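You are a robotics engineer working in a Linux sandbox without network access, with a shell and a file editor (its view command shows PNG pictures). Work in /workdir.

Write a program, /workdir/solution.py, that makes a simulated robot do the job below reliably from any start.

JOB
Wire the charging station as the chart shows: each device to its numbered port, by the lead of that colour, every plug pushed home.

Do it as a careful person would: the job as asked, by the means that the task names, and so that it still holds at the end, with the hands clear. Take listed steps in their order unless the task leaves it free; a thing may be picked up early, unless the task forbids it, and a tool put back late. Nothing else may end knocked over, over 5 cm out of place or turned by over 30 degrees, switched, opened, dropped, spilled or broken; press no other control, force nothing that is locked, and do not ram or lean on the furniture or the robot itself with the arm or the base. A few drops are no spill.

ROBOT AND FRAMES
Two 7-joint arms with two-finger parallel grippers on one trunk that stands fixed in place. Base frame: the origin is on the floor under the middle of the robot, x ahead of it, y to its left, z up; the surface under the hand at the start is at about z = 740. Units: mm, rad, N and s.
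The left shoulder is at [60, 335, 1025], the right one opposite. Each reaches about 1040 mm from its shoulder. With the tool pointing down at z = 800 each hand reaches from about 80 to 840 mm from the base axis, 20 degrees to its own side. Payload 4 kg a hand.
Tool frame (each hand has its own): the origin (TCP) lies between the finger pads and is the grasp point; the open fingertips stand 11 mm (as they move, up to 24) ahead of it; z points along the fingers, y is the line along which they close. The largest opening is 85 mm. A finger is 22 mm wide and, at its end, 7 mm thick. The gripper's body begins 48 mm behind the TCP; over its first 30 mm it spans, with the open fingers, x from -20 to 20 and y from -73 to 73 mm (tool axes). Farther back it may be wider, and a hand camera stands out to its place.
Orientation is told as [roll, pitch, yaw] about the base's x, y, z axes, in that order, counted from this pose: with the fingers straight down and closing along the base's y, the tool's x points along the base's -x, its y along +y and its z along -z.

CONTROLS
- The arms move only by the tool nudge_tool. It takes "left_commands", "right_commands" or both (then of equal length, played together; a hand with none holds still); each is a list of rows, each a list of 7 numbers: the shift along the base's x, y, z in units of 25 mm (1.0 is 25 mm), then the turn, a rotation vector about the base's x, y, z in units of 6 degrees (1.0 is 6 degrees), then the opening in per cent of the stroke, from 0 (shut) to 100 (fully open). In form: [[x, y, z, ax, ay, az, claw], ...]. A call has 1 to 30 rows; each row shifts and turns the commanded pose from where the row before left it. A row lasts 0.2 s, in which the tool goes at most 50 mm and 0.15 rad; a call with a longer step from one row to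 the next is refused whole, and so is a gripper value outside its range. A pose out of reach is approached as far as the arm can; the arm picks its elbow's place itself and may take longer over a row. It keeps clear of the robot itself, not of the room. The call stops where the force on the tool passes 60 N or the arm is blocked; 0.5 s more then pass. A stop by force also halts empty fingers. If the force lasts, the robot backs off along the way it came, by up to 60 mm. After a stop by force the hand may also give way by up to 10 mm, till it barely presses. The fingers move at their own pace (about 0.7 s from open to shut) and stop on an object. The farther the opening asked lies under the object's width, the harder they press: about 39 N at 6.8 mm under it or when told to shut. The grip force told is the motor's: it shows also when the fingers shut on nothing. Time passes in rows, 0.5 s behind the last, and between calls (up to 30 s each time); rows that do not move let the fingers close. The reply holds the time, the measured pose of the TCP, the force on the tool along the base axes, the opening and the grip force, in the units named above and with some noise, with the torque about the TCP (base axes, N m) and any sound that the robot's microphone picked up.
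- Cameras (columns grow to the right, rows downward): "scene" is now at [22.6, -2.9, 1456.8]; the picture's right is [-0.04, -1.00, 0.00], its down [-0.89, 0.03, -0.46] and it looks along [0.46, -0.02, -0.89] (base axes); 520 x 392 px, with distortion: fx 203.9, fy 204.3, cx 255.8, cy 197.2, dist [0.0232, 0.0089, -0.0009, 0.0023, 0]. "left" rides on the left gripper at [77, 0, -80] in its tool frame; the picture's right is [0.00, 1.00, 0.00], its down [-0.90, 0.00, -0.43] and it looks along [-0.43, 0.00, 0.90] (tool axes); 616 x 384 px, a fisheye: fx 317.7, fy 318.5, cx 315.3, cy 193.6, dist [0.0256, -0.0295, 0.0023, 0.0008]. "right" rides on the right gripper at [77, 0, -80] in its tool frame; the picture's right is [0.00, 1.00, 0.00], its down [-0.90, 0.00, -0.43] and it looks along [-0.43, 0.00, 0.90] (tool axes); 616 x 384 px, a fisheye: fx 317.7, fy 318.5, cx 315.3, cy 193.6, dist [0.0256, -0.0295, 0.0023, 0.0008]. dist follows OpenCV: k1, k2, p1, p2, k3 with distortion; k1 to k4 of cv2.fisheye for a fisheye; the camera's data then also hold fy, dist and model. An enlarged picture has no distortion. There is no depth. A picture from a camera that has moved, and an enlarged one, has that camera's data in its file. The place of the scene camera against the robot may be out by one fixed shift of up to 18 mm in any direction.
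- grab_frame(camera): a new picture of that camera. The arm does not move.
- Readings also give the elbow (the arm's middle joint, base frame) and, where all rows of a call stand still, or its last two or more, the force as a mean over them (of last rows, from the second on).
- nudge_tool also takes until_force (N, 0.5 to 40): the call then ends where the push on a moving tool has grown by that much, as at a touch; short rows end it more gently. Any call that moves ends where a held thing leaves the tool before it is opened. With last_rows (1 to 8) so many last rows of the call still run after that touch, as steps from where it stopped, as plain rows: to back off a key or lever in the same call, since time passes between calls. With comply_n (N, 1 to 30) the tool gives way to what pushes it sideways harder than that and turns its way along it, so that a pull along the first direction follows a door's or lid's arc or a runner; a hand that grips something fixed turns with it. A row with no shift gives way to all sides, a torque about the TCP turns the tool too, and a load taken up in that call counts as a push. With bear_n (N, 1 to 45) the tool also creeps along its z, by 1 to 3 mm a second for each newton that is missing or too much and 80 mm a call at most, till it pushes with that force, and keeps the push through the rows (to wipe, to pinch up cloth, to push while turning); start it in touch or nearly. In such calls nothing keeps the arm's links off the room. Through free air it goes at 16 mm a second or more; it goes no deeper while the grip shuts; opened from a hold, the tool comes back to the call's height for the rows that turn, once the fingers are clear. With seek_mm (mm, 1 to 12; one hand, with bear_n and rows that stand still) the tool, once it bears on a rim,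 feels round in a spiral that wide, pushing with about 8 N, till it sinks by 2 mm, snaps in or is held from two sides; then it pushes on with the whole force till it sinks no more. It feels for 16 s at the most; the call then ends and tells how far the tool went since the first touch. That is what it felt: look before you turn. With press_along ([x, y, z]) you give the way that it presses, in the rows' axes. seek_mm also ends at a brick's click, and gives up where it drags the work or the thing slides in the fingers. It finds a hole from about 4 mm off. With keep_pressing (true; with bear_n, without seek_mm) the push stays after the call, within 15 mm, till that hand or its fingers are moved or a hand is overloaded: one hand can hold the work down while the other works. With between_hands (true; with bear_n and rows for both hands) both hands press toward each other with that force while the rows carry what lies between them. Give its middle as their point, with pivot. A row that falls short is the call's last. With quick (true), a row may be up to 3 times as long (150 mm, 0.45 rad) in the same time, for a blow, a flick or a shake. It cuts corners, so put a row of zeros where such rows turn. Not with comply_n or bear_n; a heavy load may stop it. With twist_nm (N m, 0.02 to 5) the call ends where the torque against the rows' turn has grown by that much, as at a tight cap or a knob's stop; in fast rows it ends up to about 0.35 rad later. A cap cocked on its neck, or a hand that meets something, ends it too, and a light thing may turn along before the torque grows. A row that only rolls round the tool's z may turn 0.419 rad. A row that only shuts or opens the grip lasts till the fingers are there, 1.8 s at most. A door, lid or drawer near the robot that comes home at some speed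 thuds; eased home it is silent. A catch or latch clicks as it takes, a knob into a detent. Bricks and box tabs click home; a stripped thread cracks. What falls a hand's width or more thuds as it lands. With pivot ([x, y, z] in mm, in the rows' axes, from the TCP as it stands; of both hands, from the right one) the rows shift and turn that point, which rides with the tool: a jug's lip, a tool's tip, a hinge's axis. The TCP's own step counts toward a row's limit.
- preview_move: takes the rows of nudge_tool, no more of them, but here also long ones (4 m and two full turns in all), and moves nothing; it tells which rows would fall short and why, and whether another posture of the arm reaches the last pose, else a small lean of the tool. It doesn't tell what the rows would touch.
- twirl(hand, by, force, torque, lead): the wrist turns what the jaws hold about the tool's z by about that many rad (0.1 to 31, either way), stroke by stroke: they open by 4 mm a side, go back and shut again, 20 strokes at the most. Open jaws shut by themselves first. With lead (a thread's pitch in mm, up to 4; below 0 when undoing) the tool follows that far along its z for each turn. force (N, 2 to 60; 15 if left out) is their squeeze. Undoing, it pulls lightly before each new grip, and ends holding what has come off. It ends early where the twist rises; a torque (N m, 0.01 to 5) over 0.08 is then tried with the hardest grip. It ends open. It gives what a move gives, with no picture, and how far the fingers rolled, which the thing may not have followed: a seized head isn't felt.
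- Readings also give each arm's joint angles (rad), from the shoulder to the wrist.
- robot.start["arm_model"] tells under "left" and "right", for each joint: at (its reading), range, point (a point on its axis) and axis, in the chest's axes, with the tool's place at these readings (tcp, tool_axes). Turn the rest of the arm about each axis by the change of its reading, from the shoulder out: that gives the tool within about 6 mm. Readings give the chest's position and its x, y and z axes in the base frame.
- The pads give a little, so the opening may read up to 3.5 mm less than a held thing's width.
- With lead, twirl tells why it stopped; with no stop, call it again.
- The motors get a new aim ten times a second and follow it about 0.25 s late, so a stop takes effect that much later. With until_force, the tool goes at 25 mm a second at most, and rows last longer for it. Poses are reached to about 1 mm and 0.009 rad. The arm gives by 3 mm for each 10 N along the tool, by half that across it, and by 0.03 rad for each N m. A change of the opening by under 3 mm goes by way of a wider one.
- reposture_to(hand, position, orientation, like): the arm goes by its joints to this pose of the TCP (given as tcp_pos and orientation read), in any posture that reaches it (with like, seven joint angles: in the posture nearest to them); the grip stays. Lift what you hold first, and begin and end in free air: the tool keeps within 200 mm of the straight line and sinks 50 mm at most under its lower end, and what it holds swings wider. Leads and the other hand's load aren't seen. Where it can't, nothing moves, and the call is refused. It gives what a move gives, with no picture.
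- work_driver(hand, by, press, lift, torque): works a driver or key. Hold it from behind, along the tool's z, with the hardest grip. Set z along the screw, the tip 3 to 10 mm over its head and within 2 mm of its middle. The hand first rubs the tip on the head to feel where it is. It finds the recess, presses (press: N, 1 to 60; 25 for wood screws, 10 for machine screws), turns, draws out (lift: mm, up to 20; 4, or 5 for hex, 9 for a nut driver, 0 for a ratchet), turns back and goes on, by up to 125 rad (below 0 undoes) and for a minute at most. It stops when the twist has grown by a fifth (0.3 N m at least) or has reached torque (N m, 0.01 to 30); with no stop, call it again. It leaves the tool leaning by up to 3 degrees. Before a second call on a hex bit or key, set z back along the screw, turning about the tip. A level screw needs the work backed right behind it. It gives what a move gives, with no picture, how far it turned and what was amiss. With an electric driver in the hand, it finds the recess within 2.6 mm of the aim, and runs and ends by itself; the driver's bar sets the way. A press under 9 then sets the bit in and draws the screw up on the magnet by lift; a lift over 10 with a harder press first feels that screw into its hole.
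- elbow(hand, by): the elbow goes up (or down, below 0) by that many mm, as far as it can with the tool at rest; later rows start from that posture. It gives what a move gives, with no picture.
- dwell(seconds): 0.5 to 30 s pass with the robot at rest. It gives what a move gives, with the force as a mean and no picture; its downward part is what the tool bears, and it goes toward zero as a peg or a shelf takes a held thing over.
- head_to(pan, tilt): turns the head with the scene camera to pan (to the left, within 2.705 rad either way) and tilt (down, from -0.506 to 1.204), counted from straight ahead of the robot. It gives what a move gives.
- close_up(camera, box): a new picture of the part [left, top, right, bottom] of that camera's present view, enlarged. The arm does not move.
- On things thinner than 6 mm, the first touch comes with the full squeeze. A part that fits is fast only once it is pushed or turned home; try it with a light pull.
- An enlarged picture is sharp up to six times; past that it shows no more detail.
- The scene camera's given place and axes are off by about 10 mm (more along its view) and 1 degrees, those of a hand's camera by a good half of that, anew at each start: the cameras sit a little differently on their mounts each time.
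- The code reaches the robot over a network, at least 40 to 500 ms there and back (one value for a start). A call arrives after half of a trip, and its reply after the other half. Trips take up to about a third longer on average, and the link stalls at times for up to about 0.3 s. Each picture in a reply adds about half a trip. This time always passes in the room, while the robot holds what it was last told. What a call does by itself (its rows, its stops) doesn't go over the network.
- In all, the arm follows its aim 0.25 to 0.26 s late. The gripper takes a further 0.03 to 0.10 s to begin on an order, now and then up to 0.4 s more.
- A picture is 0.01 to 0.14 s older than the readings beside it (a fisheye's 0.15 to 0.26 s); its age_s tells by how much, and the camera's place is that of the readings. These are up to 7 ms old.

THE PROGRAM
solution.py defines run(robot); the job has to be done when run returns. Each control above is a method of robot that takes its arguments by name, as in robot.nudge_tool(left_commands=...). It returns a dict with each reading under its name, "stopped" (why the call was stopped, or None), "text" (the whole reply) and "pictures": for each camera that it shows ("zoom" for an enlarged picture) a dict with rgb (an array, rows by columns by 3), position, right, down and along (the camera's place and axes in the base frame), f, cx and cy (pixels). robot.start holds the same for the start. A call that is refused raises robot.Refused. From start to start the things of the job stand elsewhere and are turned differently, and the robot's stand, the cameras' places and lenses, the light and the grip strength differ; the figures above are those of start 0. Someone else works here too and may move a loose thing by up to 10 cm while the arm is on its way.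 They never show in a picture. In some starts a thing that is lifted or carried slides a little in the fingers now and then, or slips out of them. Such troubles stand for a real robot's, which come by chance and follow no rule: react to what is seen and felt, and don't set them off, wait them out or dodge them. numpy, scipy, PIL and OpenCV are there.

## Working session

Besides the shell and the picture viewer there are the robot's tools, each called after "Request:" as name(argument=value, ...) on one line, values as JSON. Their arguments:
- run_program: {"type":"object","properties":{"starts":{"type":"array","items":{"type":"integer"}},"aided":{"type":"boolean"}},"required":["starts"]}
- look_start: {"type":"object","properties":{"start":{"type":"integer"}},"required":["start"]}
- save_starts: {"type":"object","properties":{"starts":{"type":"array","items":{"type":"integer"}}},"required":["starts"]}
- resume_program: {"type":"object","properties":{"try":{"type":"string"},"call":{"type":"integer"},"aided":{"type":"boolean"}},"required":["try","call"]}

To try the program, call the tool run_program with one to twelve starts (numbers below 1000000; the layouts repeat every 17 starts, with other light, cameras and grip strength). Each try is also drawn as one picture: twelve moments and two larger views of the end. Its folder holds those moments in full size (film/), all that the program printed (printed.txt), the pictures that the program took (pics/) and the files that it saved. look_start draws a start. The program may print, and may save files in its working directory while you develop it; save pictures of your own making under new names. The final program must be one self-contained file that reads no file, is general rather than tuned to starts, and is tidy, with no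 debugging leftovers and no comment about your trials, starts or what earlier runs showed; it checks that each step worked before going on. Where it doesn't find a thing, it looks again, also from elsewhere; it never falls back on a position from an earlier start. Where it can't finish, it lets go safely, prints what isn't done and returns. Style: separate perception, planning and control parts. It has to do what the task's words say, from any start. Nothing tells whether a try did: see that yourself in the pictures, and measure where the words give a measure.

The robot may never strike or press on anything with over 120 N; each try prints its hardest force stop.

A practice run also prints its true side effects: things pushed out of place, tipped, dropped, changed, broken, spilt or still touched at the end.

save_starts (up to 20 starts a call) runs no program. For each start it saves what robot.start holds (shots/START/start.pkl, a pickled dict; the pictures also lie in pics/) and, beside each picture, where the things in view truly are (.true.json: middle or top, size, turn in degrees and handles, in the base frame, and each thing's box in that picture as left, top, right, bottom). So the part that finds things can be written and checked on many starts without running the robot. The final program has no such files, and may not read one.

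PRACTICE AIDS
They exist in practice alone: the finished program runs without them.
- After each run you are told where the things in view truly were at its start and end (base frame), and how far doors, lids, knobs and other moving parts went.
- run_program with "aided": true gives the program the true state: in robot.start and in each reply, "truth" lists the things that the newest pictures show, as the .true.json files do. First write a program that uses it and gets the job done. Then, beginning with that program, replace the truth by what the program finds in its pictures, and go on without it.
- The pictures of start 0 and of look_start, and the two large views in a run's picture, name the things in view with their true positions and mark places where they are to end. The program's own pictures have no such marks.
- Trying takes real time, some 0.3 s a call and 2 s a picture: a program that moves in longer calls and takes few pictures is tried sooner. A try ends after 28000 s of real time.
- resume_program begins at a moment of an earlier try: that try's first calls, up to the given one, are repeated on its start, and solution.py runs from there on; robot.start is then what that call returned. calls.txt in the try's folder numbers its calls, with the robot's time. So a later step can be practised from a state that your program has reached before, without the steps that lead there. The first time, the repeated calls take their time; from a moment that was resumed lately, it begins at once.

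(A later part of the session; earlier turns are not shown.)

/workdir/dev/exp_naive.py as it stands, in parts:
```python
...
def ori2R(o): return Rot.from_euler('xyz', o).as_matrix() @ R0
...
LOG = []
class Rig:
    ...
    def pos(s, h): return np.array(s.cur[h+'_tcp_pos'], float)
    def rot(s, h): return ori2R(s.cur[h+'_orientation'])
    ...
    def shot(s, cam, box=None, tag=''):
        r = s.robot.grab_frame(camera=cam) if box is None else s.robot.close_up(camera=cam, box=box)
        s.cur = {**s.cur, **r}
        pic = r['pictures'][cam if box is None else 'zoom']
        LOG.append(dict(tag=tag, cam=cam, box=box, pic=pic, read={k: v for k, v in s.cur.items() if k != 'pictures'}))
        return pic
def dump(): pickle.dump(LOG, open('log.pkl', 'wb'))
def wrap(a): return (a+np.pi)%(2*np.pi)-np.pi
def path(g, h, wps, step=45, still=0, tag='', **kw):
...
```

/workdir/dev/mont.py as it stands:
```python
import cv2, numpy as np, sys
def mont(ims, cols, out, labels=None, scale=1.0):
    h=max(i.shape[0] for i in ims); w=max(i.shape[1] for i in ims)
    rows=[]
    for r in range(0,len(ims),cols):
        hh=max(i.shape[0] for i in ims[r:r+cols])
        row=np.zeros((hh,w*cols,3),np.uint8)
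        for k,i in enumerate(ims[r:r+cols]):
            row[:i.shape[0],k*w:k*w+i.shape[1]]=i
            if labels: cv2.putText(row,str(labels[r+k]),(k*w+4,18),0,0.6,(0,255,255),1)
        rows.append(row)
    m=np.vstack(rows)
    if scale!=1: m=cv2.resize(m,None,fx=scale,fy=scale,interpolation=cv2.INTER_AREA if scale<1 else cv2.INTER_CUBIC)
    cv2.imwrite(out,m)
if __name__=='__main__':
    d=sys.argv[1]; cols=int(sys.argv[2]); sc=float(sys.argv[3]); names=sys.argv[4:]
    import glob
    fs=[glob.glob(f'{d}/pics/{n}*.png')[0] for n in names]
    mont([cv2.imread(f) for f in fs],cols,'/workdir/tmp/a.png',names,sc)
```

Request:
run_program(starts=[1,7,13], aided=true)

```text
start 1: the program ran to its end; ended at 197 s after 109 calls; force stops 0; side effects: none; picture: runs/008_start1/film.png
truly, at the start (base frame, mm): red lead middle [312.0, -16.0, 742.0]; red plug middle [411.0, 45.0, 744.0], turned -73.0 degrees; red plug middle [436.0, -5.0, 744.0], turned -75.0 degrees; blue lead middle [374.0, -288.0, 742.0]; blue plug middle [482.0, -238.0, 744.0], turned -79.0 degrees; blue plug middle [493.0, -293.0, 744.0], turned -79.0 degrees; yellow lead middle [379.0, 158.0, 742.0]; yellow plug middle [488.0, 207.0, 744.0], turned -79.0 degrees; yellow plug middle [499.0, 152.0, 744.0], turned -79.0 degrees; green lead middle [300.0, -34.0, 745.0]; green plug middle [431.0, -49.0, 744.0], turned -100.0 degrees; green plug middle [383.0, -102.0, 744.0], turned -105.0 degrees; pocket router middle [589.0, -245.0, 768.0], turned -90.0 degrees; travel speaker middle [583.0, -145.0, 775.0], turned -90.0 degrees; power bank middle [590.0, 125.0, 768.0], turned -90.0 degrees; loan phone middle [612.0, 225.0, 768.0], turned -90.0 degrees
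truly, at the end (base frame, mm): red lead middle [424.0, 117.0, 753.0]; red plug middle [528.0, 226.0, 768.0], turned -90.0 degrees; red plug middle [528.0, 8.0, 768.0], turned -90.0 degrees; blue lead middle [422.0, 61.0, 757.0]; blue plug middle [527.0, 44.0, 767.0], turned -90.0 degrees; blue plug middle [528.0, 126.0, 768.0], turned -90.0 degrees; yellow lead middle [420.0, -99.0, 754.0]; yellow plug middle [528.0, -146.0, 768.0], turned -90.0 degrees; yellow plug middle [528.0, -64.0, 768.0], turned -90.0 degrees; green lead middle [421.0, 17.0, 753.0]; green plug middle [528.0, -28.0, 768.0], turned -90.0 degrees; green plug middle [521.0, 41.0, 776.0], turned -71.0 degrees; scrap tray middle [335.0, -480.0, 755.0], turned -90.0 degrees; cover frame middle [330.0, 410.0, 747.0], turned -92.0 degrees; switch module middle [296.0, 551.0, 752.0], turned -93.0 degrees; wide rocker middle [382.0, 518.0, 744.0], turned -93.0 degrees
7, -0.009, -0.002] F [0.0, 0.6, 0.0] [-0.03, 0.04, -0.01] w 22.3 0.0 None []
park 171.7 [300.4, -449.1, 960.2] [0.0, -0.005, 0.0] F [0.6, -0.8, -0.3] [0.06, -0.02, -0.02] w 24.6 0.0 None []
## blue 135 [([477.0, -232.0, 744.0], -150.0, 90)]
hand right 654.8308055437865
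above 175.3 [477.2, -229.1, 829.1] [0.0, -0.007, -1.049] F [0.3, 0.1, -0.5] [-0.01, -0.01, -0.02] w 24.6 0.0 None []
low 176.9 [475.8, -228.4, 774.1] [-0.005, -0.003, -1.047] F [0.1, 0.9, -0.2] [-0.02, -0.02, 0.03] w 24.6 0.1 None []
touch 179.2 [475.1, -228.4, 764.2] [-0.003, -0.004, -1.049] F [-0.2, -0.5, 0.2] [0.03, 0.0, 0.02] w 24.6 0.1 stopped in row 8 (right hand): the force on the tool changed []
shut 181.1 [475.4, -228.2, 765.1] [-0.003, -0.004, -1.049] F [-0.7, -0.1, 0.7] [0.04, 0.02, -0.03] w 12.4 42.0 None []
carry 186.6 [503.7, 124.8, 788.8] [0.002, -0.005, -0.002] F [-0.4, 0.2, 0.1] [-0.01, 0.01, 0.0] w 12.4 41.7 None []
push 189.8 [525.3, 125.6, 788.9] [-0.009, 0.019, 0.003] F [-19.7, -6.5, 5.9] [-0.15, 0.29, -0.12] w 12.4 41.8 None ['heard: snap']
relax 191.1 [524.8, 125.5, 788.6] [0.002, -0.004, -0.002] F [-0.4, 0.5, -0.3] [-0.01, 0.03, 0.05] w 12.4 42.0 None []
open 192.7 [524.8, 125.5, 788.6] [0.002, -0.004, -0.002] F [0.5, -0.4, 0.6] [0.04, 0.02, -0.01] w 22.2 0.1 None []
park 196.7 [301.4, -449.7, 960.1] [-0.002, 0.0, 0.0] F [0.5, -0.4, 0.1] [0.01, 0.05, 0.02] w 24.2 0.1 None []
[{'name': 'red plug', 'centre': [528.0, 226.0, 768.0], 'size': [12.0, 8.0, 38.0], 'yaw': -90.0, 'tilt': 90, 'foot_top_z': [764.0, 772.0]}, {'name': 'red plug', 'centre': [528.0, 8.0, 768.0], 'size': [12.0, 8.0, 38.0], 'yaw': -90.0, 'tilt': 90, 'foot_top_z': [764.0, 772.0]}, {'name': 'blue plug', 'centre': [527.0, 44.0, 767.0], 'size': [12.0, 8.0, 38.0], 'yaw': -90.0, 'tilt': 92, 'foot_top_z': [763.0, 772.0]}, {'name': 'blue plug', 'centre': [528.0, 126.0, 768.0], 'size': [12.0, 8.0, 38.0], 'yaw': -90.0, 'tilt': 90, 'foot_top_z': [764.0, 772.0]}, {'name': 'yellow plug', 'centre': [528.0, -146.0, 768.0], 'size': [12.0, 8.0, 38.0], 'yaw': -90.0, 'tilt': 90, 'foot_top_z': [764.0,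 772.0]}, {'name': 'yellow plug', 'centre': [528.0, -64.0, 768.0], 'size': [12.0, 8.0, 38.0], 'yaw': -90.0, 'tilt': 90, 'foot_top_z': [764.0, 772.0]}, {'name': 'green plug', 'centre': [528.0, -28.0, 768.0], 'size': [12.0, 8.0, 38.0], 'yaw': -90.0, 'tilt': 90, 'foot_top_z': [764.0, 772.0]}, {'name': 'green plug', 'centre': [521.0, 41.0, 776.0], 'size': [12.0, 8.0, 38.0], 'yaw': -71.0, 'tilt': 98, 'foot_top_z': [769.0, 782.0]}]

start 7: the program ran to its end; ended at 191 s after 112 calls; force stops 0; side effects: none; picture: runs/008_start7/film.png
truly, at the start (base frame, mm): red lead middle [310.0, 57.0, 742.0]; red plug middle [427.0, 86.0, 744.0], turned -89.0 degrees; red plug middle [428.0, 30.0, 744.0], turned -89.0 degrees; blue lead middle [258.0, -240.0, 742.0]; blue plug middle [347.0, -160.0, 744.0], turned -62.0 degrees; blue plug middle [374.0, -209.0, 744.0], turned -62.0 degrees; yellow lead middle [293.0, 259.0, 742.0]; yellow plug middle [411.0, 235.0, 744.0], turned -115.0 degrees; yellow plug middle [388.0, 185.0, 744.0], turned -115.0 degrees; green lead middle [311.0, -58.0, 742.0]; green plug middle [427.0, -86.0, 744.0], turned -117.0 degrees; green plug middle [402.0, -136.0, 744.0], turned -117.0 degrees; pocket router middle [539.0, -245.0, 768.0], turned -90.0 degrees; travel speaker middle [533.0, -145.0, 775.0], turned -90.0 degrees; power bank middle [540.0, 125.0, 768.0], turned -90.0 degrees; loan phone middle [562.0, 225.0, 768.0], turned -90.0 degrees
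truly, at the end (base frame, mm): red lead middle [373.0, 132.0, 748.0]; red plug middle [478.0, 225.0, 768.0], turned -90.0 degrees; red plug middle [469.0, 1.0, 744.0], turned -134.0 degrees; blue lead middle [386.0, -80.0, 750.0]; blue plug middle [478.0, 44.0, 768.0], turned -90.0 degrees; blue plug middle [473.0, -235.0, 744.0], turned -141.0 degrees; yellow lead middle [377.0, -80.0, 754.0]; yellow plug middle [478.0, -145.0, 768.0], turned -90.0 degrees; yellow plug middle [478.0, -64.0, 768.0], turned -90.0 degrees; green lead middle [383.0, -139.0, 752.0]; green plug middle [478.0, -28.0, 768.0], turned -90.0 degrees; green plug middle [493.0, -247.0, 767.0], turned -84.0 degrees; earpiece speaker middle [300.0, -610.0, 749.0], turned -90.0 degrees; cover frame middle [280.0, 410.0, 747.0], turned -92.0 degrees; wide rocker middle [332.0, 518.0, 744.0], turned -93.0 degrees; switch module middle [246.0, 551.0, 752.0], turned -93.0 degrees
4.0], -141.0, 90)]
hand right 619.6824596572466
above 157.8 [474.0, -230.4, 829.9] [-0.002, 0.0, -0.892] F [-0.6, -0.3, 0.2] [0.03, -0.02, 0.0] w 23.5 0.0 None []
low 159.1 [472.8, -230.3, 780.1] [0.002, -0.005, -0.888] F [-5.8, -0.8, 20.8] [0.04, -0.06, -0.05] w 25.8 0.1 None []
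touch 160.1 [471.6, -231.0, 779.7] [-0.002, 0.0, -0.89] F [-2.3, 0.9, 4.0] [0.0, 0.04, 0.02] w 25.1 0.5 stopped in row 2 (right hand): the force on the tool changed []
shut 161.6 [473.2, -232.9, 779.0] [0.003, -0.003, -0.89] F [0.1, 0.3, 0.9] [0.06, 0.04, 0.0] w 0.2 30.7 stopped in row 3 (right hand): the held thing left the tool; []
carry 162.6 [472.8, -232.2, 795.0] [0.005, -0.005, -0.889] F [-0.2, 1.3, 2.2] [-0.17, -0.06, 0.01] w 0.2 30.4 stopped in row 3 (right hand): the held thing left the tool; []
push 179.7 [471.0, 277.8, 805.9] [0.016, 0.0, -0.89] F [0.9, 0.3, -0.3] [0.04, -0.01, 0.0] w 0.2 30.8 None ['right hand out of reach, approached as far as the arm can: row 3 (row 3: joint 4 at its end (1 is at the shoulder); short by 5.0 mm and 0.0 rad)']
relax 184.7 [454.6, 75.0, 802.1] [0.018, 0.0, -0.888] F [0.5, -0.8, 0.1] [-0.01, 0.01, 0.01] w 0.2 30.9 None []
open 186.2 [454.5, 75.1, 802.0] [0.018, 0.0, -0.888] F [0.3, 0.4, -1.0] [-0.01, 0.01, 0.0] w 21.8 0.0 None []
park 191.3 [284.3, -654.3, 954.1] [0.014, 0.0, -0.886] F [0.9, -0.2, 0.0] [0.01, 0.01, 0.02] w 24.1 0.0 None []
[{'name': 'red plug', 'centre': [478.0, 225.0, 768.0], 'size': [12.0, 8.0, 38.0], 'yaw': -90.0, 'tilt': 90, 'foot_top_z': [764.0, 772.0]}, {'name': 'red plug', 'centre': [469.0, 1.0, 744.0], 'size': [12.0, 8.0, 38.0], 'yaw': -134.0, 'tilt': 90, 'foot_top_z': [740.0, 748.0]}, {'name': 'blue plug', 'centre': [478.0, 44.0, 768.0], 'size': [12.0, 8.0, 38.0], 'yaw': -90.0, 'tilt': 91, 'foot_top_z': [764.0, 772.0]}, {'name': 'blue plug', 'centre': [473.0, -235.0, 744.0], 'size': [12.0, 8.0, 38.0], 'yaw': -141.0, 'tilt': 90, 'foot_top_z': [740.0, 748.0]}, {'name': 'yellow plug', 'centre': [478.0, -145.0, 768.0], 'size': [12.0, 8.0, 38.0], 'yaw': -90.0, 'tilt': 90, 'foot_top_z': [764.0, 772.0]}, {'name':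 'yellow plug', 'centre': [478.0, -64.0, 768.0], 'size': [12.0, 8.0, 38.0], 'yaw': -90.0, 'tilt': 90, 'foot_top_z': [764.0, 772.0]}, {'name': 'green plug', 'centre': [478.0, -28.0, 768.0], 'size': [12.0, 8.0, 38.0], 'yaw': -90.0, 'tilt': 90, 'foot_top_z': [764.0, 772.0]}, {'name': 'green plug', 'centre': [493.0, -247.0, 767.0], 'size': [12.0, 8.0, 38.0], 'yaw': -84.0, 'tilt': 95, 'foot_top_z': [761.0, 772.0]}]

start 13: the program ran to its end; ended at 193 s after 109 calls; force stops 0; side effects: none; picture: runs/008_start13/film.png
truly, at the start (base frame, mm): red lead middle [333.0, -125.0, 743.0]; red plug middle [418.0, -39.0, 744.0], turned -57.0 degrees; red plug middle [445.0, -86.0, 744.0], turned -60.0 degrees; blue lead middle [316.0, -313.0, 742.0]; blue plug middle [436.0, -318.0, 744.0], turned -106.0 degrees; blue plug middle [420.0, -372.0, 744.0], turned -106.0 degrees; yellow lead middle [302.0, -20.0, 742.0]; yellow plug middle [382.0, 70.0, 744.0], turned -55.0 degrees; yellow plug middle [414.0, 24.0, 744.0], turned -55.0 degrees; green lead middle [315.0, -180.0, 743.0]; green plug middle [436.0, -198.0, 744.0], turned -109.0 degrees; green plug middle [411.0, -247.0, 744.0], turned -112.0 degrees; travel speaker middle [533.0, -245.0, 775.0], turned -90.0 degrees; pocket router middle [539.0, -345.0, 768.0], turned -90.0 degrees; power bank middle [540.0, 25.0, 768.0], turned -90.0 degrees; loan phone middle [562.0, 125.0, 768.0], turned -90.0 degrees
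truly, at the end (base frame, mm): red lead middle [377.0, -4.0, 750.0]; red plug middle [478.0, 125.0, 768.0], turned -90.0 degrees; red plug middle [471.0, -95.0, 744.0], turned -69.0 degrees; blue lead middle [377.0, -202.0, 745.0]; blue plug middle [472.0, -51.0, 746.0], turned -46.0 degrees; blue plug middle [433.0, -371.0, 744.0], turned -152.0 degrees; yellow lead middle [326.0, -67.0, 744.0]; yellow plug middle [383.0, 67.0, 744.0], turned -33.0 degrees; yellow plug middle [460.0, -129.0, 745.0], turned -108.0 degrees; green lead middle [370.0, -223.0, 748.0]; green plug middle [461.0, -112.0, 745.0], turned -95.0 degrees; green plug middle [478.0, -345.0, 767.0], turned -91.0 degrees; switch module middle [246.0, 451.0, 752.0], turned -93.0 degrees; wide rocker middle [332.0, 418.0, 744.0], turned -93.0 degrees; wide rocker middle [332.0, 482.0, 744.0], turned -94.0 degrees; switch module middle [246.0, 504.0, 752.0], turned -86.0 degrees
.003, 0.003] F [-0.9, 0.2, 0.2] [0.05, -0.02, 0.01] w 22.4 0.0 None []
park 168.2 [301.5, -449.9, 960.2] [-0.005, 0.0, 0.003] F [-0.1, 0.0, 0.4] [-0.01, 0.02, 0.0] w 23.6 0.0 None []
## blue 135 [([470.0, -50.0, 746.0], -45.0, 80), ([433.0, -371.0, 744.0], -152.0, 90)]
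hand right 550.8029957123981
above 171.9 [468.4, -53.1, 829.7] [-0.004, -0.005, 0.791] F [0.2, -0.3, -0.4] [0.02, -0.04, 0.01] w 23.6 0.0 None []
low 173.7 [466.7, -52.7, 775.5] [-0.004, -0.003, 0.789] F [-4.4, -0.6, 2.1] [-0.02, -0.1, -0.04] w 22.7 0.1 None []
touch 174.9 [466.6, -52.7, 775.5] [-0.005, -0.001, 0.789] F [-3.3, 0.1, 1.9] [0.0, -0.08, -0.05] w 22.9 0.1 stopped in row 3 (right hand): the force on the tool changed []
shut 177.5 [467.7, -52.1, 777.5] [-0.003, -0.001, 0.789] F [-0.2, -0.1, 1.1] [-0.02, -0.01, 0.01] w 0.0 23.5 None []
carry 181.2 [455.8, 24.3, 799.5] [0.0, -0.004, 0.003] F [0.5, -0.4, 0.2] [0.03, 0.02, -0.02] w 0.0 23.4 None []
push 184.6 [479.7, 26.0, 799.6] [-0.005, 0.014, 0.009] F [-14.8, -1.9, 4.4] [-0.08, 0.26, -0.04] w 0.0 21.9 None []
relax 185.7 [479.3, 25.9, 800.0] [0.0, -0.003, 0.004] F [-1.3, 0.0, -0.3] [0.0, 0.03, 0.02] w 0.0 23.7 None []
open 187.7 [479.4, 26.1, 800.4] [0.0, -0.003, 0.004] F [0.1, 0.0, 0.2] [0.0, 0.0, 0.0] w 22.1 0.0 None []
park 192.0 [301.8, -451.7, 958.9] [-0.002, 0.001, 0.004] F [0.9, 0.5, 0.3] [0.01, 0.01, 0.0] w 24.0 0.1 None []
[{'name': 'red plug', 'centre': [478.0, 125.0, 768.0], 'size': [12.0, 8.0, 38.0], 'yaw': -90.0, 'tilt': 90, 'foot_top_z': [764.0, 772.0]}, {'name': 'red plug', 'centre': [471.0, -95.0, 744.0], 'size': [12.0, 8.0, 38.0], 'yaw': -69.0, 'tilt': 92, 'foot_top_z': [740.0, 749.0]}, {'name': 'blue plug', 'centre': [472.0, -51.0, 746.0], 'size': [12.0, 8.0, 38.0], 'yaw': -46.0, 'tilt': 81, 'foot_top_z': [739.0, 753.0]}, {'name': 'blue plug', 'centre': [433.0, -371.0, 744.0], 'size': [12.0, 8.0, 38.0], 'yaw': -152.0, 'tilt': 90, 'foot_top_z': [740.0, 748.0]}, {'name': 'yellow plug', 'centre': [383.0, 67.0, 744.0], 'size': [12.0, 8.0, 38.0], 'yaw': -33.0, 'tilt': 90, 'foot_top_z': [740.0, 748.0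]}, {'name': 'yellow plug', 'centre': [460.0, -129.0, 745.0], 'size': [12.0, 8.0, 38.0], 'yaw': -108.0, 'tilt': 86, 'foot_top_z': [740.0, 750.0]}, {'name': 'green plug', 'centre': [461.0, -112.0, 745.0], 'size': [12.0, 8.0, 38.0], 'yaw': -95.0, 'tilt': 87, 'foot_top_z': [740.0, 750.0]}, {'name': 'green plug', 'centre': [478.0, -345.0, 767.0], 'size': [12.0, 8.0, 38.0], 'yaw': -91.0, 'tilt': 93, 'foot_top_z': [762.0, 772.0]}]
```

```bash
cd /workdir; for d in $(ls -d runs/* | tail -3); do echo $d; grep -E '^(##|push)|heard' $d/printed.txt | cut -c1-150; done
```

```text
runs/008_start1
## green -235 [([431.0, -49.0, 744.0], -100.0, 88), ([383.0, -102.0, 744.0], -105.0, 90)]
push 23.3 [524.1, -244.4, 790.4] [-0.005, 0.039, 0.0] F [-27.5, -4.0, 7.7] [-0.08, 0.46, -0.09] w 12.1 41.0 None ['heard: snap']
## green -17 [([441.0, -57.0, 744.0], -42.0, 90)]
push 44.8 [525.1, -27.5, 790.1] [-0.009, 0.028, 0.003] F [-21.1, -4.9, 4.2] [-0.08, 0.31, -0.07] w 12.4 41.9 None ['heard: snap']
## yellow -51 [([488.0, 207.0, 744.0], -79.0, 90), ([499.0, 152.0, 744.0], -79.0, 90)]
push 68.7 [525.7, -63.5, 789.2] [0.003, 0.024, -0.007] F [-18.5, 3.7, 4.5] [0.11, 0.32, 0.05] w 12.4 41.7 None ['heard: snap']
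## yellow -135 [([485.0, 193.0, 744.0], -39.0, 90)]
push 92.5 [525.3, -145.9, 788.6] [0.011, 0.023, -0.009] F [-19.7, 7.8, 4.7] [0.16, 0.3, 0.14] w 12.5 41.7 None ['heard: snap']
## red 235 [([411.0, 45.0, 744.0], -73.0, 90), ([436.0, -5.0, 744.0], -74.0, 90)]
push 117.4 [525.7, 225.4, 789.3] [0.002, 0.023, -0.009] F [-22.2, 1.3, 10.2] [0.06, 0.3, 0.03] w 12.7 42.1 None ['heard: snap']
## red 17 [([444.0, 7.0, 744.0], -141.0, 90)]
push 139.3 [524.1, 7.5, 789.0] [0.014, 0.026, -0.007] F [-24.3, 9.2, 11.5] [0.14, 0.29, 0.11] w 12.3 41.4 None ['heard: snap']
## blue 51 [([482.0, -238.0, 744.0], -79.0, 90), ([493.0, -293.0, 744.0], -79.0, 90)]
carry 160.6 [502.5, 42.6, 787.0] [-0.002, 0.005, 0.005] F [-5.8, 1.6, -2.3] [-0.01, 0.02, 0.08] w 12.6 41.4 None ['heard: pop']
push 163.8 [516.1, 42.4, 789.6] [-0.012, 0.045, 0.009] F [-34.7, -5.7, 6.9] [-0.15, 0.61, -0.26] w 13.0 41.3 None []
relax 165.2 [520.6, 43.9, 788.6] [0.007, -0.009, -0.002] F [8.5, 4.8, -4.0] [0.13, -0.04, 0.13] w 12.5 41.5 None ['heard: snap']
## blue 135 [([477.0, -232.0, 744.0], -150.0, 90)]
push 189.8 [525.3, 125.6, 788.9] [-0.009, 0.019, 0.003] F [-19.7, -6.5, 5.9] [-0.15, 0.29, -0.12] w 12.4 41.8 None ['heard: snap']
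runs/008_start13
## green -235 [([436.0, -198.0, 744.0], -109.0, 89), ([411.0, -247.0, 744.0], -112.0, 90)]
push 23.4 [475.2, -345.1, 788.6] [-0.003, 0.028, 0.005] F [-22.5, -0.1, 9.2] [0.01, 0.29, -0.01] w 12.2 31.9 None ['heard: snap']
## green -17 [([469.0, -192.0, 744.0], -88.0, 89)]
push 44.8 [469.1, -125.4, 787.7] [-0.005, 0.042, 0.017] F [-33.6, -0.9, 3.9] [-0.02, 0.58, 0.09] w 12.4 31.7 None []
## yellow -51 [([382.0, 70.0, 744.0], -55.0, 90), ([414.0, 24.0, 744.0], -55.0, 90)]
push 69.5 [469.4, -161.6, 787.9] [-0.007, 0.044, 0.014] F [-30.8, -1.7, 5.7] [0.0, 0.5, 0.09] w 12.4 31.8 None []
## yellow -135 [([383.0, 67.0, 744.0], -34.0, 90), ([471.0, -159.0, 745.0], -98.0, 86)]
push 91.5 [480.0, -246.3, 796.3] [-0.005, 0.012, 0.007] F [-16.1, -2.3, 5.4] [0.01, -0.01, 0.02] w 0.1 22.1 None []
## red 235 [([409.0, -49.0, 744.0], -40.0, 90), ([448.0, -86.0, 744.0], -38.0, 90)]
push 114.8 [475.5, 124.8, 788.7] [0.01, 0.023, -0.002] F [-21.0, 2.4, 6.1] [0.04, 0.3, 0.07] w 12.4 31.6 None ['heard: snap']
## red 17 [([469.0, -96.0, 744.0], -59.0, 92)]
push 137.4 [479.2, -93.7, 796.8] [-0.005, 0.012, 0.008] F [-14.1, -1.9, 4.4] [0.04, 0.0, -0.02] w 0.0 24.5 None []
## blue 51 [([436.0, -318.0, 744.0], -106.0, 90), ([420.0, -372.0, 744.0], -106.0, 90)]
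push 161.2 [470.8, -57.9, 788.2] [-0.007, 0.037, 0.01] F [-27.6, -2.2, 3.0] [-0.06, 0.54, -0.11] w 12.2 31.9 None []
## blue 135 [([470.0, -50.0, 746.0], -45.0, 80), ([433.0, -371.0, 744.0], -152.0, 90)]
push 184.6 [479.7, 26.0, 799.6] [-0.005, 0.014, 0.009] F [-14.8, -1.9, 4.4] [-0.08, 0.26, -0.04] w 0.0 21.9 None []
runs/008_start7
## green -235 [([427.0, -86.0, 744.0], -117.0, 90), ([402.0, -136.0, 744.0], -117.0, 90)]
push 21.1 [475.2, -244.5, 789.3] [-0.003, 0.026, 0.004] F [-23.5, -2.2, 7.8] [-0.04, 0.32, -0.07] w 12.7 42.9 None ['heard: snap']
## green -17 [([435.0, -94.0, 744.0], -63.0, 90)]
push 40.3 [474.6, -27.5, 789.4] [-0.007, 0.025, 0.004] F [-22.7, -5.6, 5.3] [-0.1, 0.37, -0.08] w 12.6 43.2 None ['heard: snap']
## yellow -51 [([411.0, 235.0, 744.0], -115.0, 90), ([388.0, 185.0, 744.0], -115.0, 90)]
push 60.8 [474.7, -63.7, 790.1] [0.005, 0.026, -0.011] F [-19.0, 3.4, 4.2] [0.07, 0.33, 0.06] w 12.4 42.9 None ['heard: snap']
## yellow -135 [([413.0, 203.0, 744.0], -32.0, 90)]
push 84.7 [477.3, -145.5, 789.4] [0.009, 0.024, -0.004] F [-15.7, 5.3, 4.3] [0.1, 0.26, 0.1] w 12.4 43.0 None ['heard: snap']
## red 235 [([427.0, 86.0, 744.0], -89.0, 90), ([428.0, 30.0, 744.0], -89.0, 90)]
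push 107.5 [475.8, 224.9, 790.1] [0.004, 0.032, -0.003] F [-22.3, 2.5, 8.5] [0.08, 0.34, 0.07] w 12.5 43.0 None ['heard: snap']
## red 17 [([431.0, 34.0, 744.0], -125.0, 90)]
push 127.3 [468.9, 5.3, 786.7] [0.007, 0.038, -0.016] F [-30.4, 3.6, 6.6] [0.09, 0.51, 0.02] w 12.1 42.6 None []
## blue 51 [([347.0, -160.0, 744.0], -62.0, 90), ([374.0, -209.0, 744.0], -62.0, 90)]
push 148.6 [473.7, 44.0, 788.6] [-0.004, 0.024, 0.011] F [-20.2, -3.4, 6.2] [-0.05, 0.38, -0.08] w 12.4 42.4 None ['heard: snap']
## blue 135 [([473.0, -236.0, 744.0], -141.0, 90)]
push 179.7 [471.0, 277.8, 805.9] [0.016, 0.0, -0.89] F [0.9, 0.3, -0.3] [0.04, -0.01, 0.0] w 0.2 30.8 None ['right hand out of reach, approached as fa
```

```bash
cd /workdir; cat > dev/ov.py <<'EOF'
import pickle,sys,cv2
sys.path.insert(0,'/workdir/dev')
from mont import mont
ims=[];lab=[]
for d in sys.argv[1:]:
    L=pickle.load(open(d+'/log.pkl','rb'))
    for e in L:
        if e['cam']=='scene' and e['box'] is not None:
            ims.append(e['pic']['rgb'][30:340,:,::-1]); lab.append(e['tag'])
mont(ims,3,'/workdir/tmp/a.png',lab)
EOF
python3 dev/ov.py runs/008_start1 runs/008_start7
```

```text
(no output)
```

View /workdir/tmp/a.png

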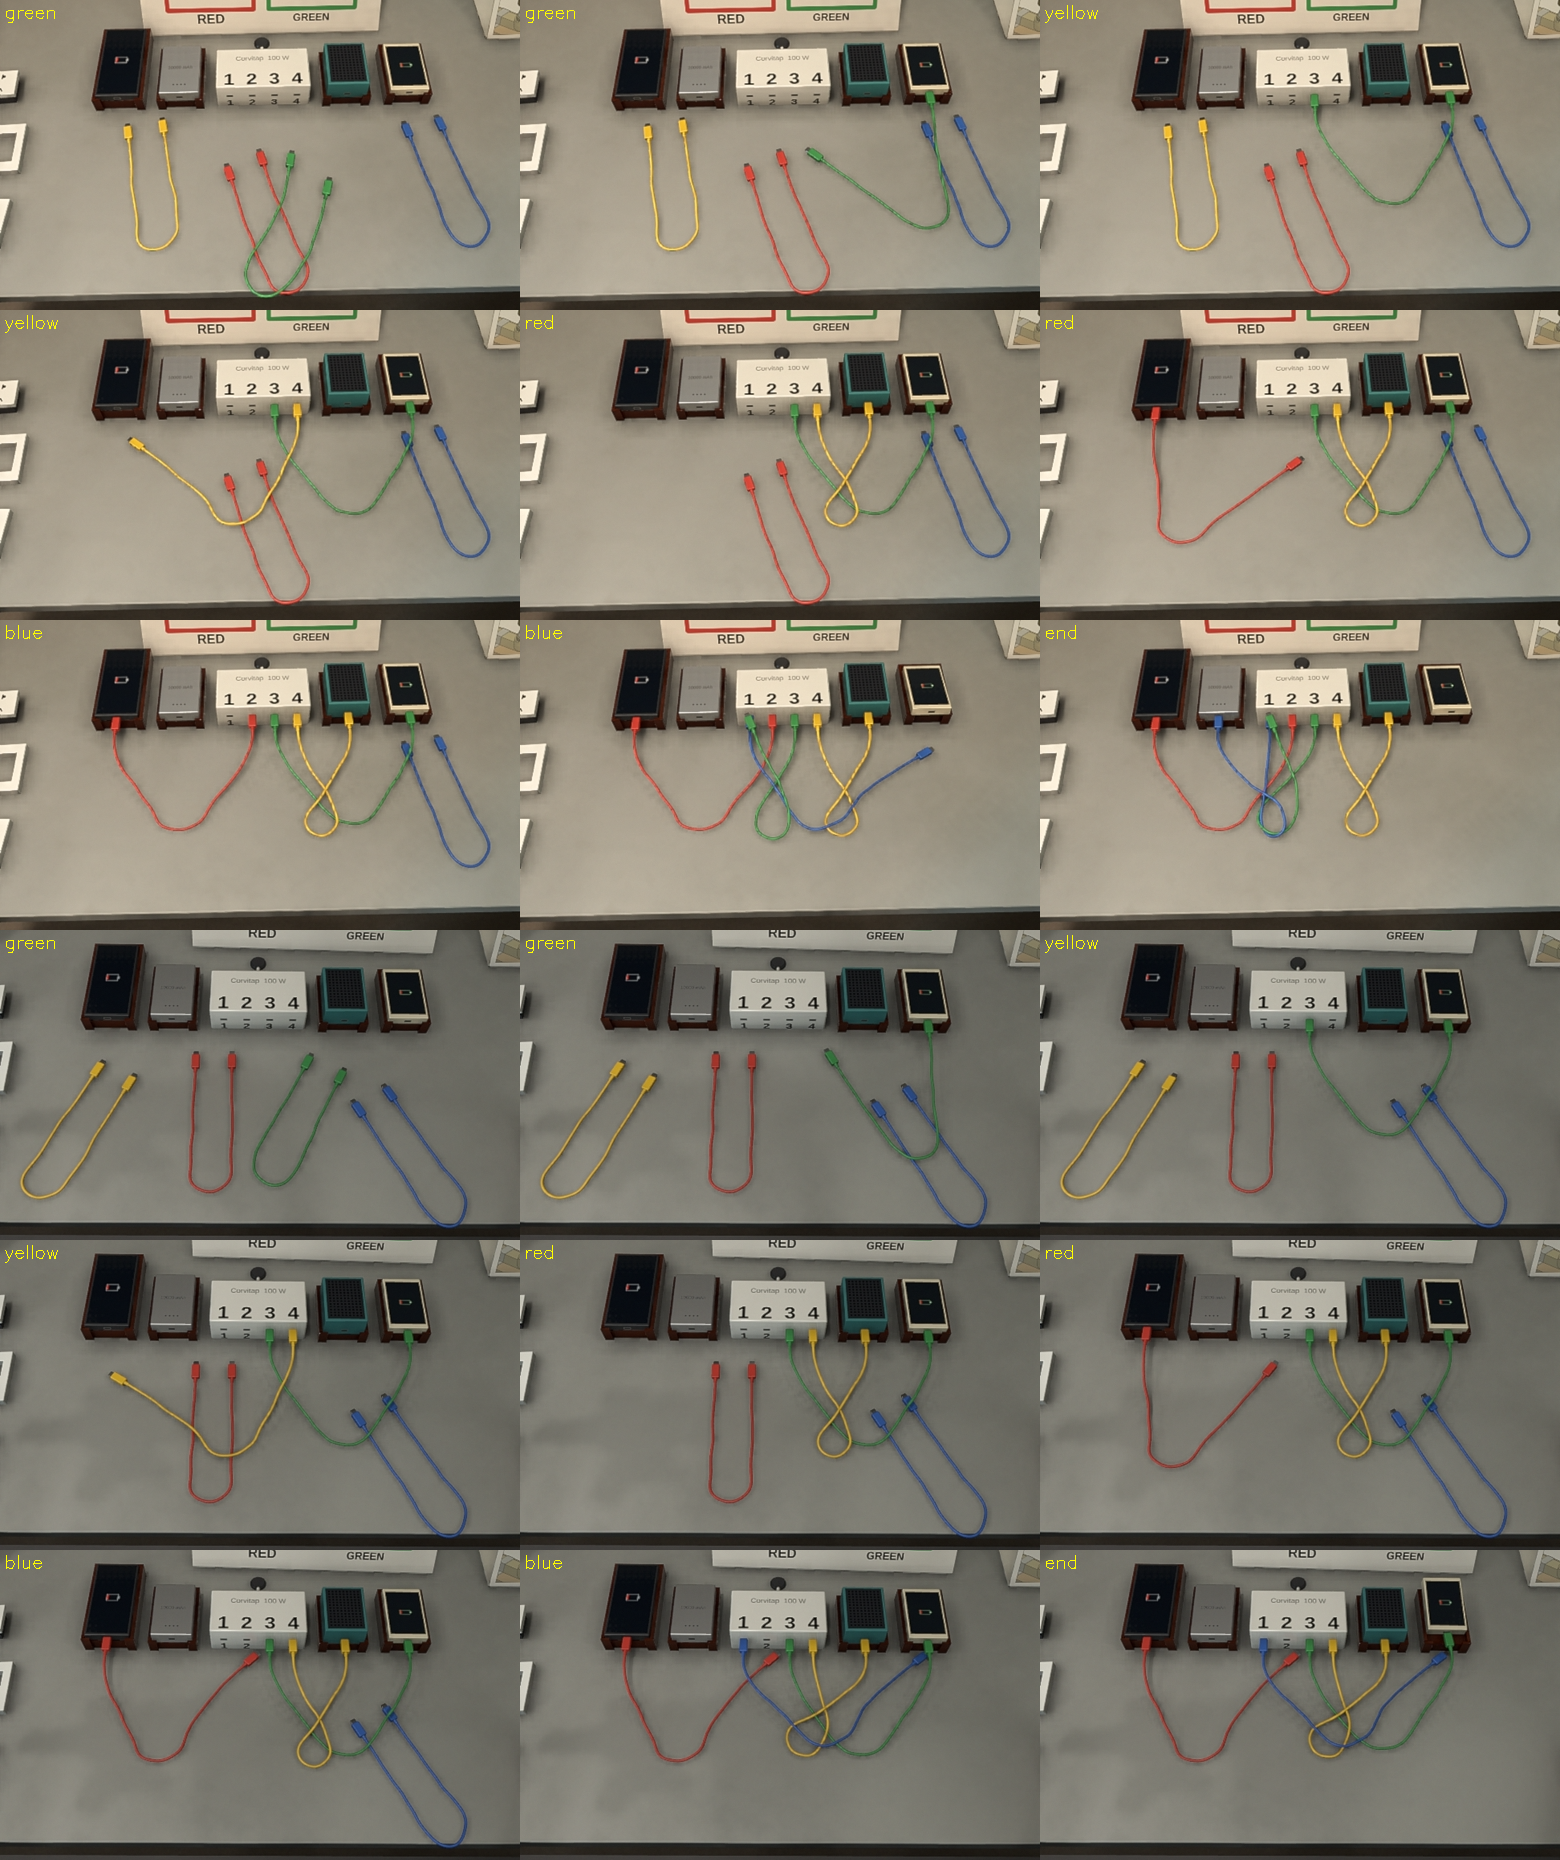

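```bash
cd /workdir; python3 - <<'EOF'
import pickle,sys,cv2
sys.path.insert(0,'/workdir/dev')
from mont import mont
ims=[];lab=[]
for d in ['runs/008_start1','runs/008_start13']:
    L=pickle.load(open(d+'/log.pkl','rb'))
    for tag in ('front','home'):
      for e in L:
        if e['tag']==tag:
            ims.append(e['pic']['rgb'][:,190:430,::-1]); lab.append(e['tag'])
mont(ims[:24],8,'/workdir/tmp/a.png',lab,0.85)
EOF
```

```text
(no output)
```

View /workdir/tmp/a.png

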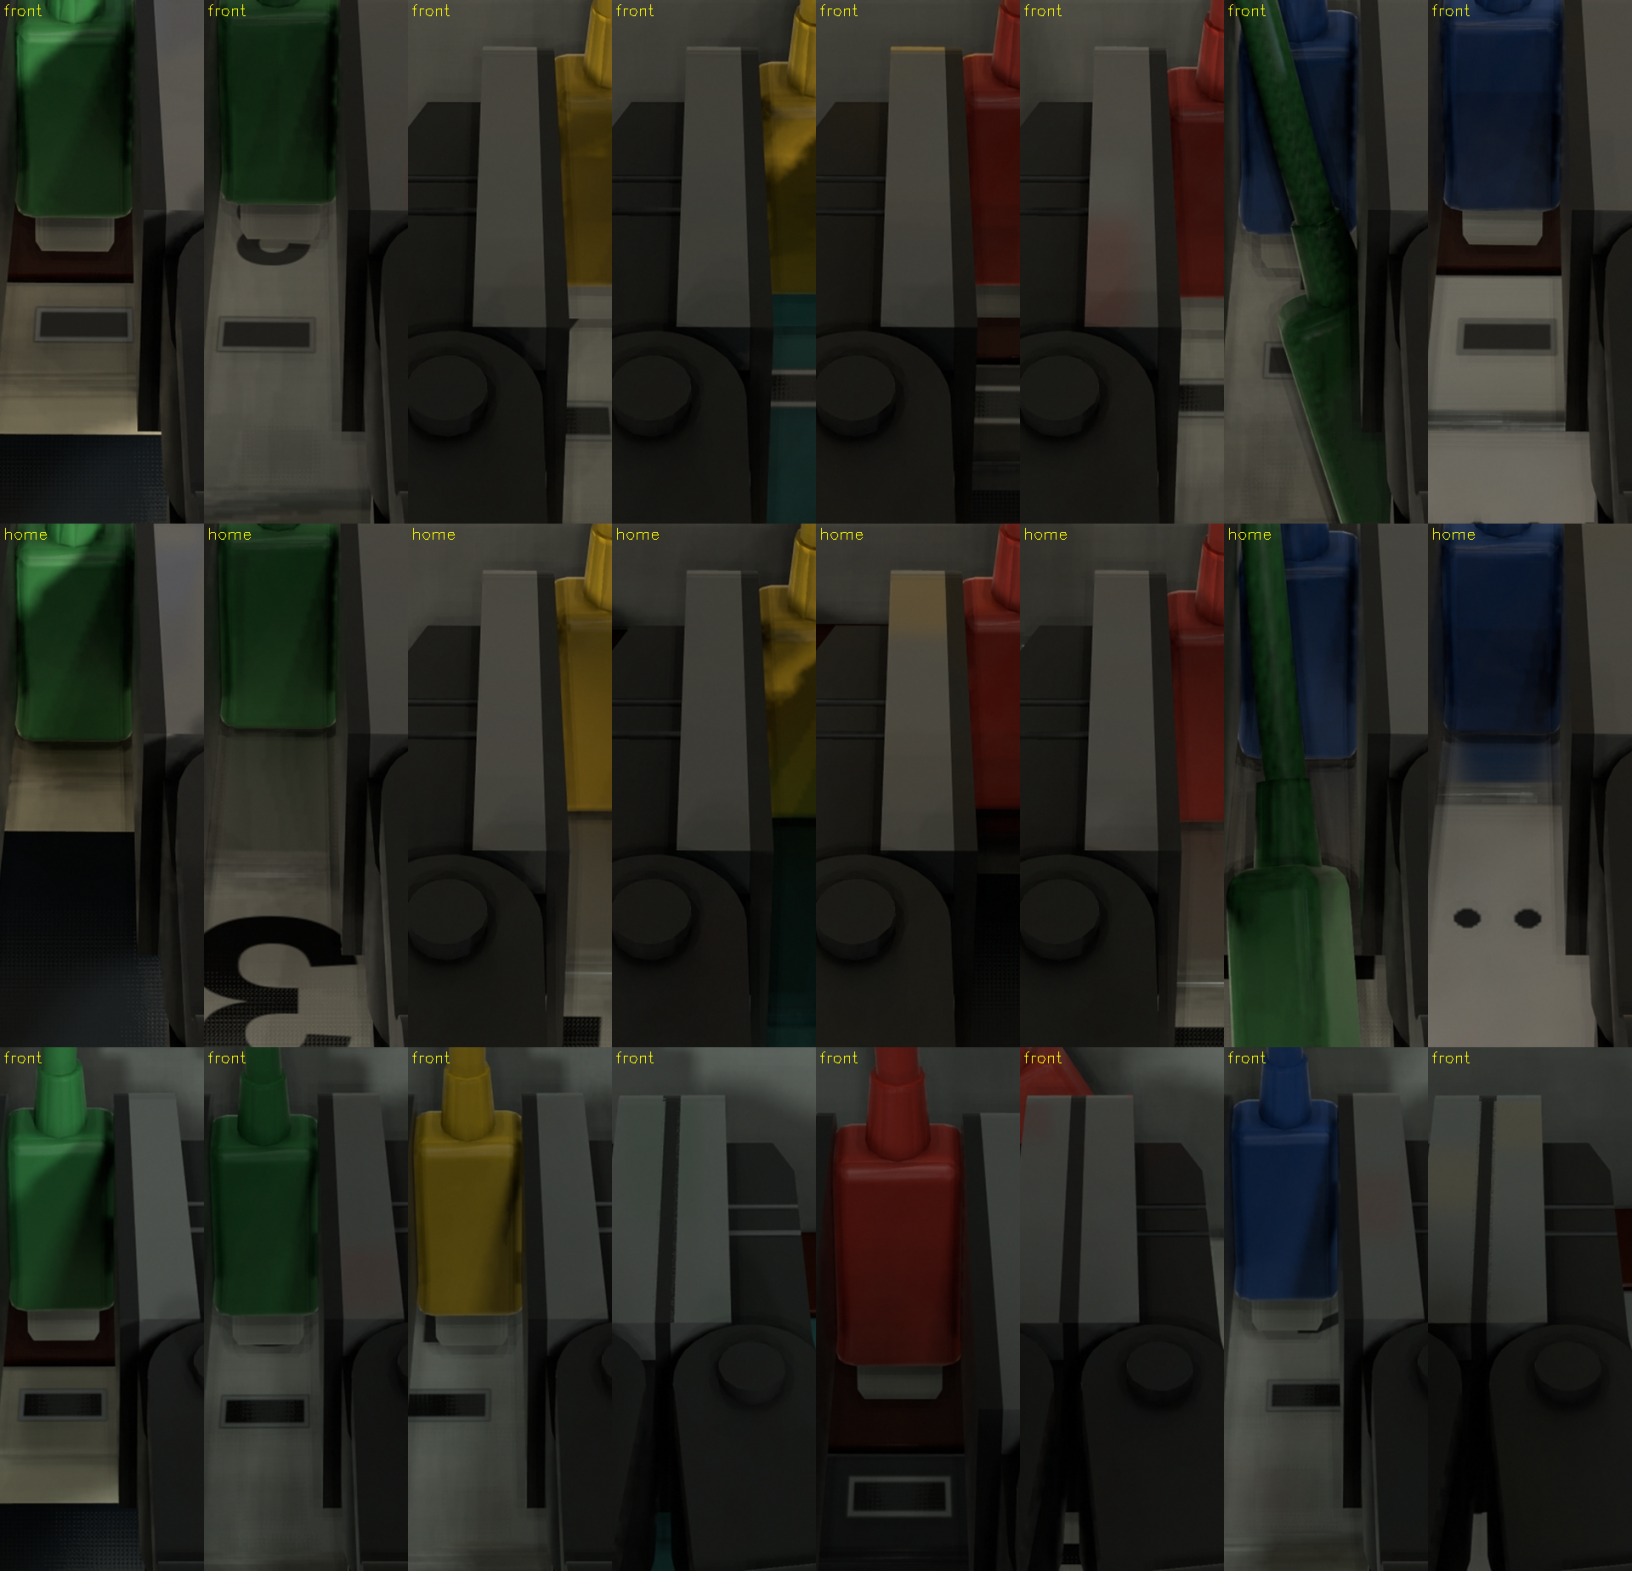

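```bash
cd /workdir; sed -n '1,/^def run/p' dev/exp_naive.py | head -n -1 > dev/base1.py; cat dev/base1.py > solution.py; cat >> solution.py <<'EOF'
def box_for(pic, P, half):
    d = np.array(P)-pic['position']; x,y,z = d@pic['right'], d@pic['down'], d@pic['along']
    if pic['model']=='fisheye':
        r=np.hypot(x,y); th=np.arctan2(r,z); u,v=pic['cx']+pic['f']*th*x/max(r,1e-9), pic['cy']+pic['f']*th*y/max(r,1e-9)
    else: u,v=pic['cx']+pic['f']*x/z, pic['cy']+pic['f']*y/z
    H,W=pic['rgb'].shape[:2]
    u=np.clip(u,half[0],W-half[0]); v=np.clip(v,half[1],H-half[1])
    return [int(u-half[0]),int(v-half[1]),int(u+half[0]),int(v+half[1])]
def run(robot):
    g = Rig(robot); g.yaw={'left':0,'right':0}
    T = {t['name']: t for t in robot.start['truth']}
    rng=np.random.default_rng(int(abs(g.pos('left').sum())*10))
    xf = T['power bank']['centre'][0]-50; y0 = T['power bank']['centre'][1]-135
    park = {'left':[300,450,960],'right':[300,-450,960]}
    hp = robot.start['pictures']
    def lens(h):
        R=g.rot(h); A=R@np.array([[0,1,0],[-0.9026,0,-0.4305],[-0.4305,0,0.9026]]).T
        return dict(hp[h], position=g.pos(h)+R@[77,0,-80], right=A[:,0],down=A[:,1],along=A[:,2])
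    try:
      for h in park: path(g,h,[(park[h],0,100,45)],tag='park')
      g.cur.update(robot.head_to(pan=0.0, tilt=1.0))
      sc=g.shot('scene',tag='wide'); f=sc['f']
      g.shot('scene',box_for(sc,[560,-30,760],[0.62*f,0.465*f]),tag='search')
      g.shot('scene',box_for(sc,[xf+170,y0,870],[0.33*f,0.25*f]),tag='chart')
      for s in (1,-1): g.shot('scene',box_for(sc,[xf-140,y0+s*190,744],[0.36*f,0.27*f]),tag='half')
      plugs=[t for t in g.cur['truth']+robot.start['truth'] if 'plug' in t['name']]
      for h,s in (('left',1),('right',-1)):
        def view(target, dist, elev, pitch, yaw, roll, half, tag):
            R=ori2R([roll,pitch,yaw]); a=np.array([np.cos(yaw)*np.cos(elev),np.sin(yaw)*np.cos(elev),-np.sin(elev)])
            tcp=np.array(target)-dist*a-R@[77,0,-80]
            path(g,h,[(tcp,R,100,45)],still=2,tag=tag)
            g.shot(h,box_for(lens(h),target,half),tag=tag)
        C=[xf,y0,768]
        path(g,h,[([xf-100,y0+s*100,900],0,100,45)])
        view(C,200,0.62,-0.55,0,0,[150,100],'cal'); g.shot(h,tag='calraw')
        view(C,175,0.95,-0.1,0,0,[150,100],'cal')
        view(C,185,0.75,-0.35,s*0.55,0,[150,100],'cal')
        view(C,185,0.75,-0.35,-s*0.35,0,[150,100],'cal')
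        view(C,185,0.75,-0.35,0,-s*0.3,[150,100],'cal')
        D=[xf,y0+s*185,768]
        view(D,175,0.95,-0.1,0,0,[150,100],'dev')
        view(D,200,0.55,-0.6,0,0,[150,100],'dev')
        path(g,h,[(g.pos(h)+[-40,0,40],ori2R([0,0,0]),28,45)])
        for col in (('yellow','red') if s>0 else ('green','blue')):
            t=min([t for t in plugs if t['name']==col+' plug'],key=lambda t:t['centre'][0])
            c=np.array(t['centre']); yaw=wrap(np.radians(t['yaw']+90)); ax=np.array([np.cos(yaw),np.sin(yaw),0])
            p=c+47*ax; p[2]=860
            path(g,h,[(p,yaw,28,45)],still=2,tag='nadir')
            g.shot(h,box_for(lens(h),c,[110,110]),tag='nadir '+col)
            for k in range(2):
                pitch=0 if k==0 else rng.uniform(-0.2,0.2); dx=-3+rng.uniform(-1.5,1.5)*(1+k); dz=0 if k==0 else rng.uniform(0,1.5)
                R=ori2R([0,pitch,yaw]); q=c+dx*ax-R@[0,0,21]; q[2]+=dz+11*abs(pitch)*0.9+0.7
                path(g,h,[(q+[0,0,25],R,28,35),(q,R,28,12),(q,R,28,12)],tag='down')
                path(g,h,[(q,R,0,5)],still=3,tag='shut')
                grip=(g.pos(h),g.rot(h),c,yaw,t['tilt'])
                path(g,h,[(q+[0,0,25],R,0,12)],still=2,tag='lift')
                if g.cur['stopped']: path(g,h,[(q+[0,0,40],R,28,12)]); break
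                g.shot(h,box_for(lens(h),g.pos(h)+g.rot(h)@[-5,0,20],[75,75]),tag='held '+col); LOG[-1]['grip']=grip
                path(g,h,[(q,R,0,12),(q,R,0,12)],tag='put')
                path(g,h,[(q,R,28,12),(q,R,28,12),(q+[0,0,30],R,28,15)],tag='open')
            path(g,h,[(q+[0,0,80],ori2R([0,0,yaw]),28,45)])
        path(g,h,[(park[h],0,28,45)],tag='park')
    finally: dump()
EOF
cp solution.py dev/exp_collect.py
```

```text
(no output)
```

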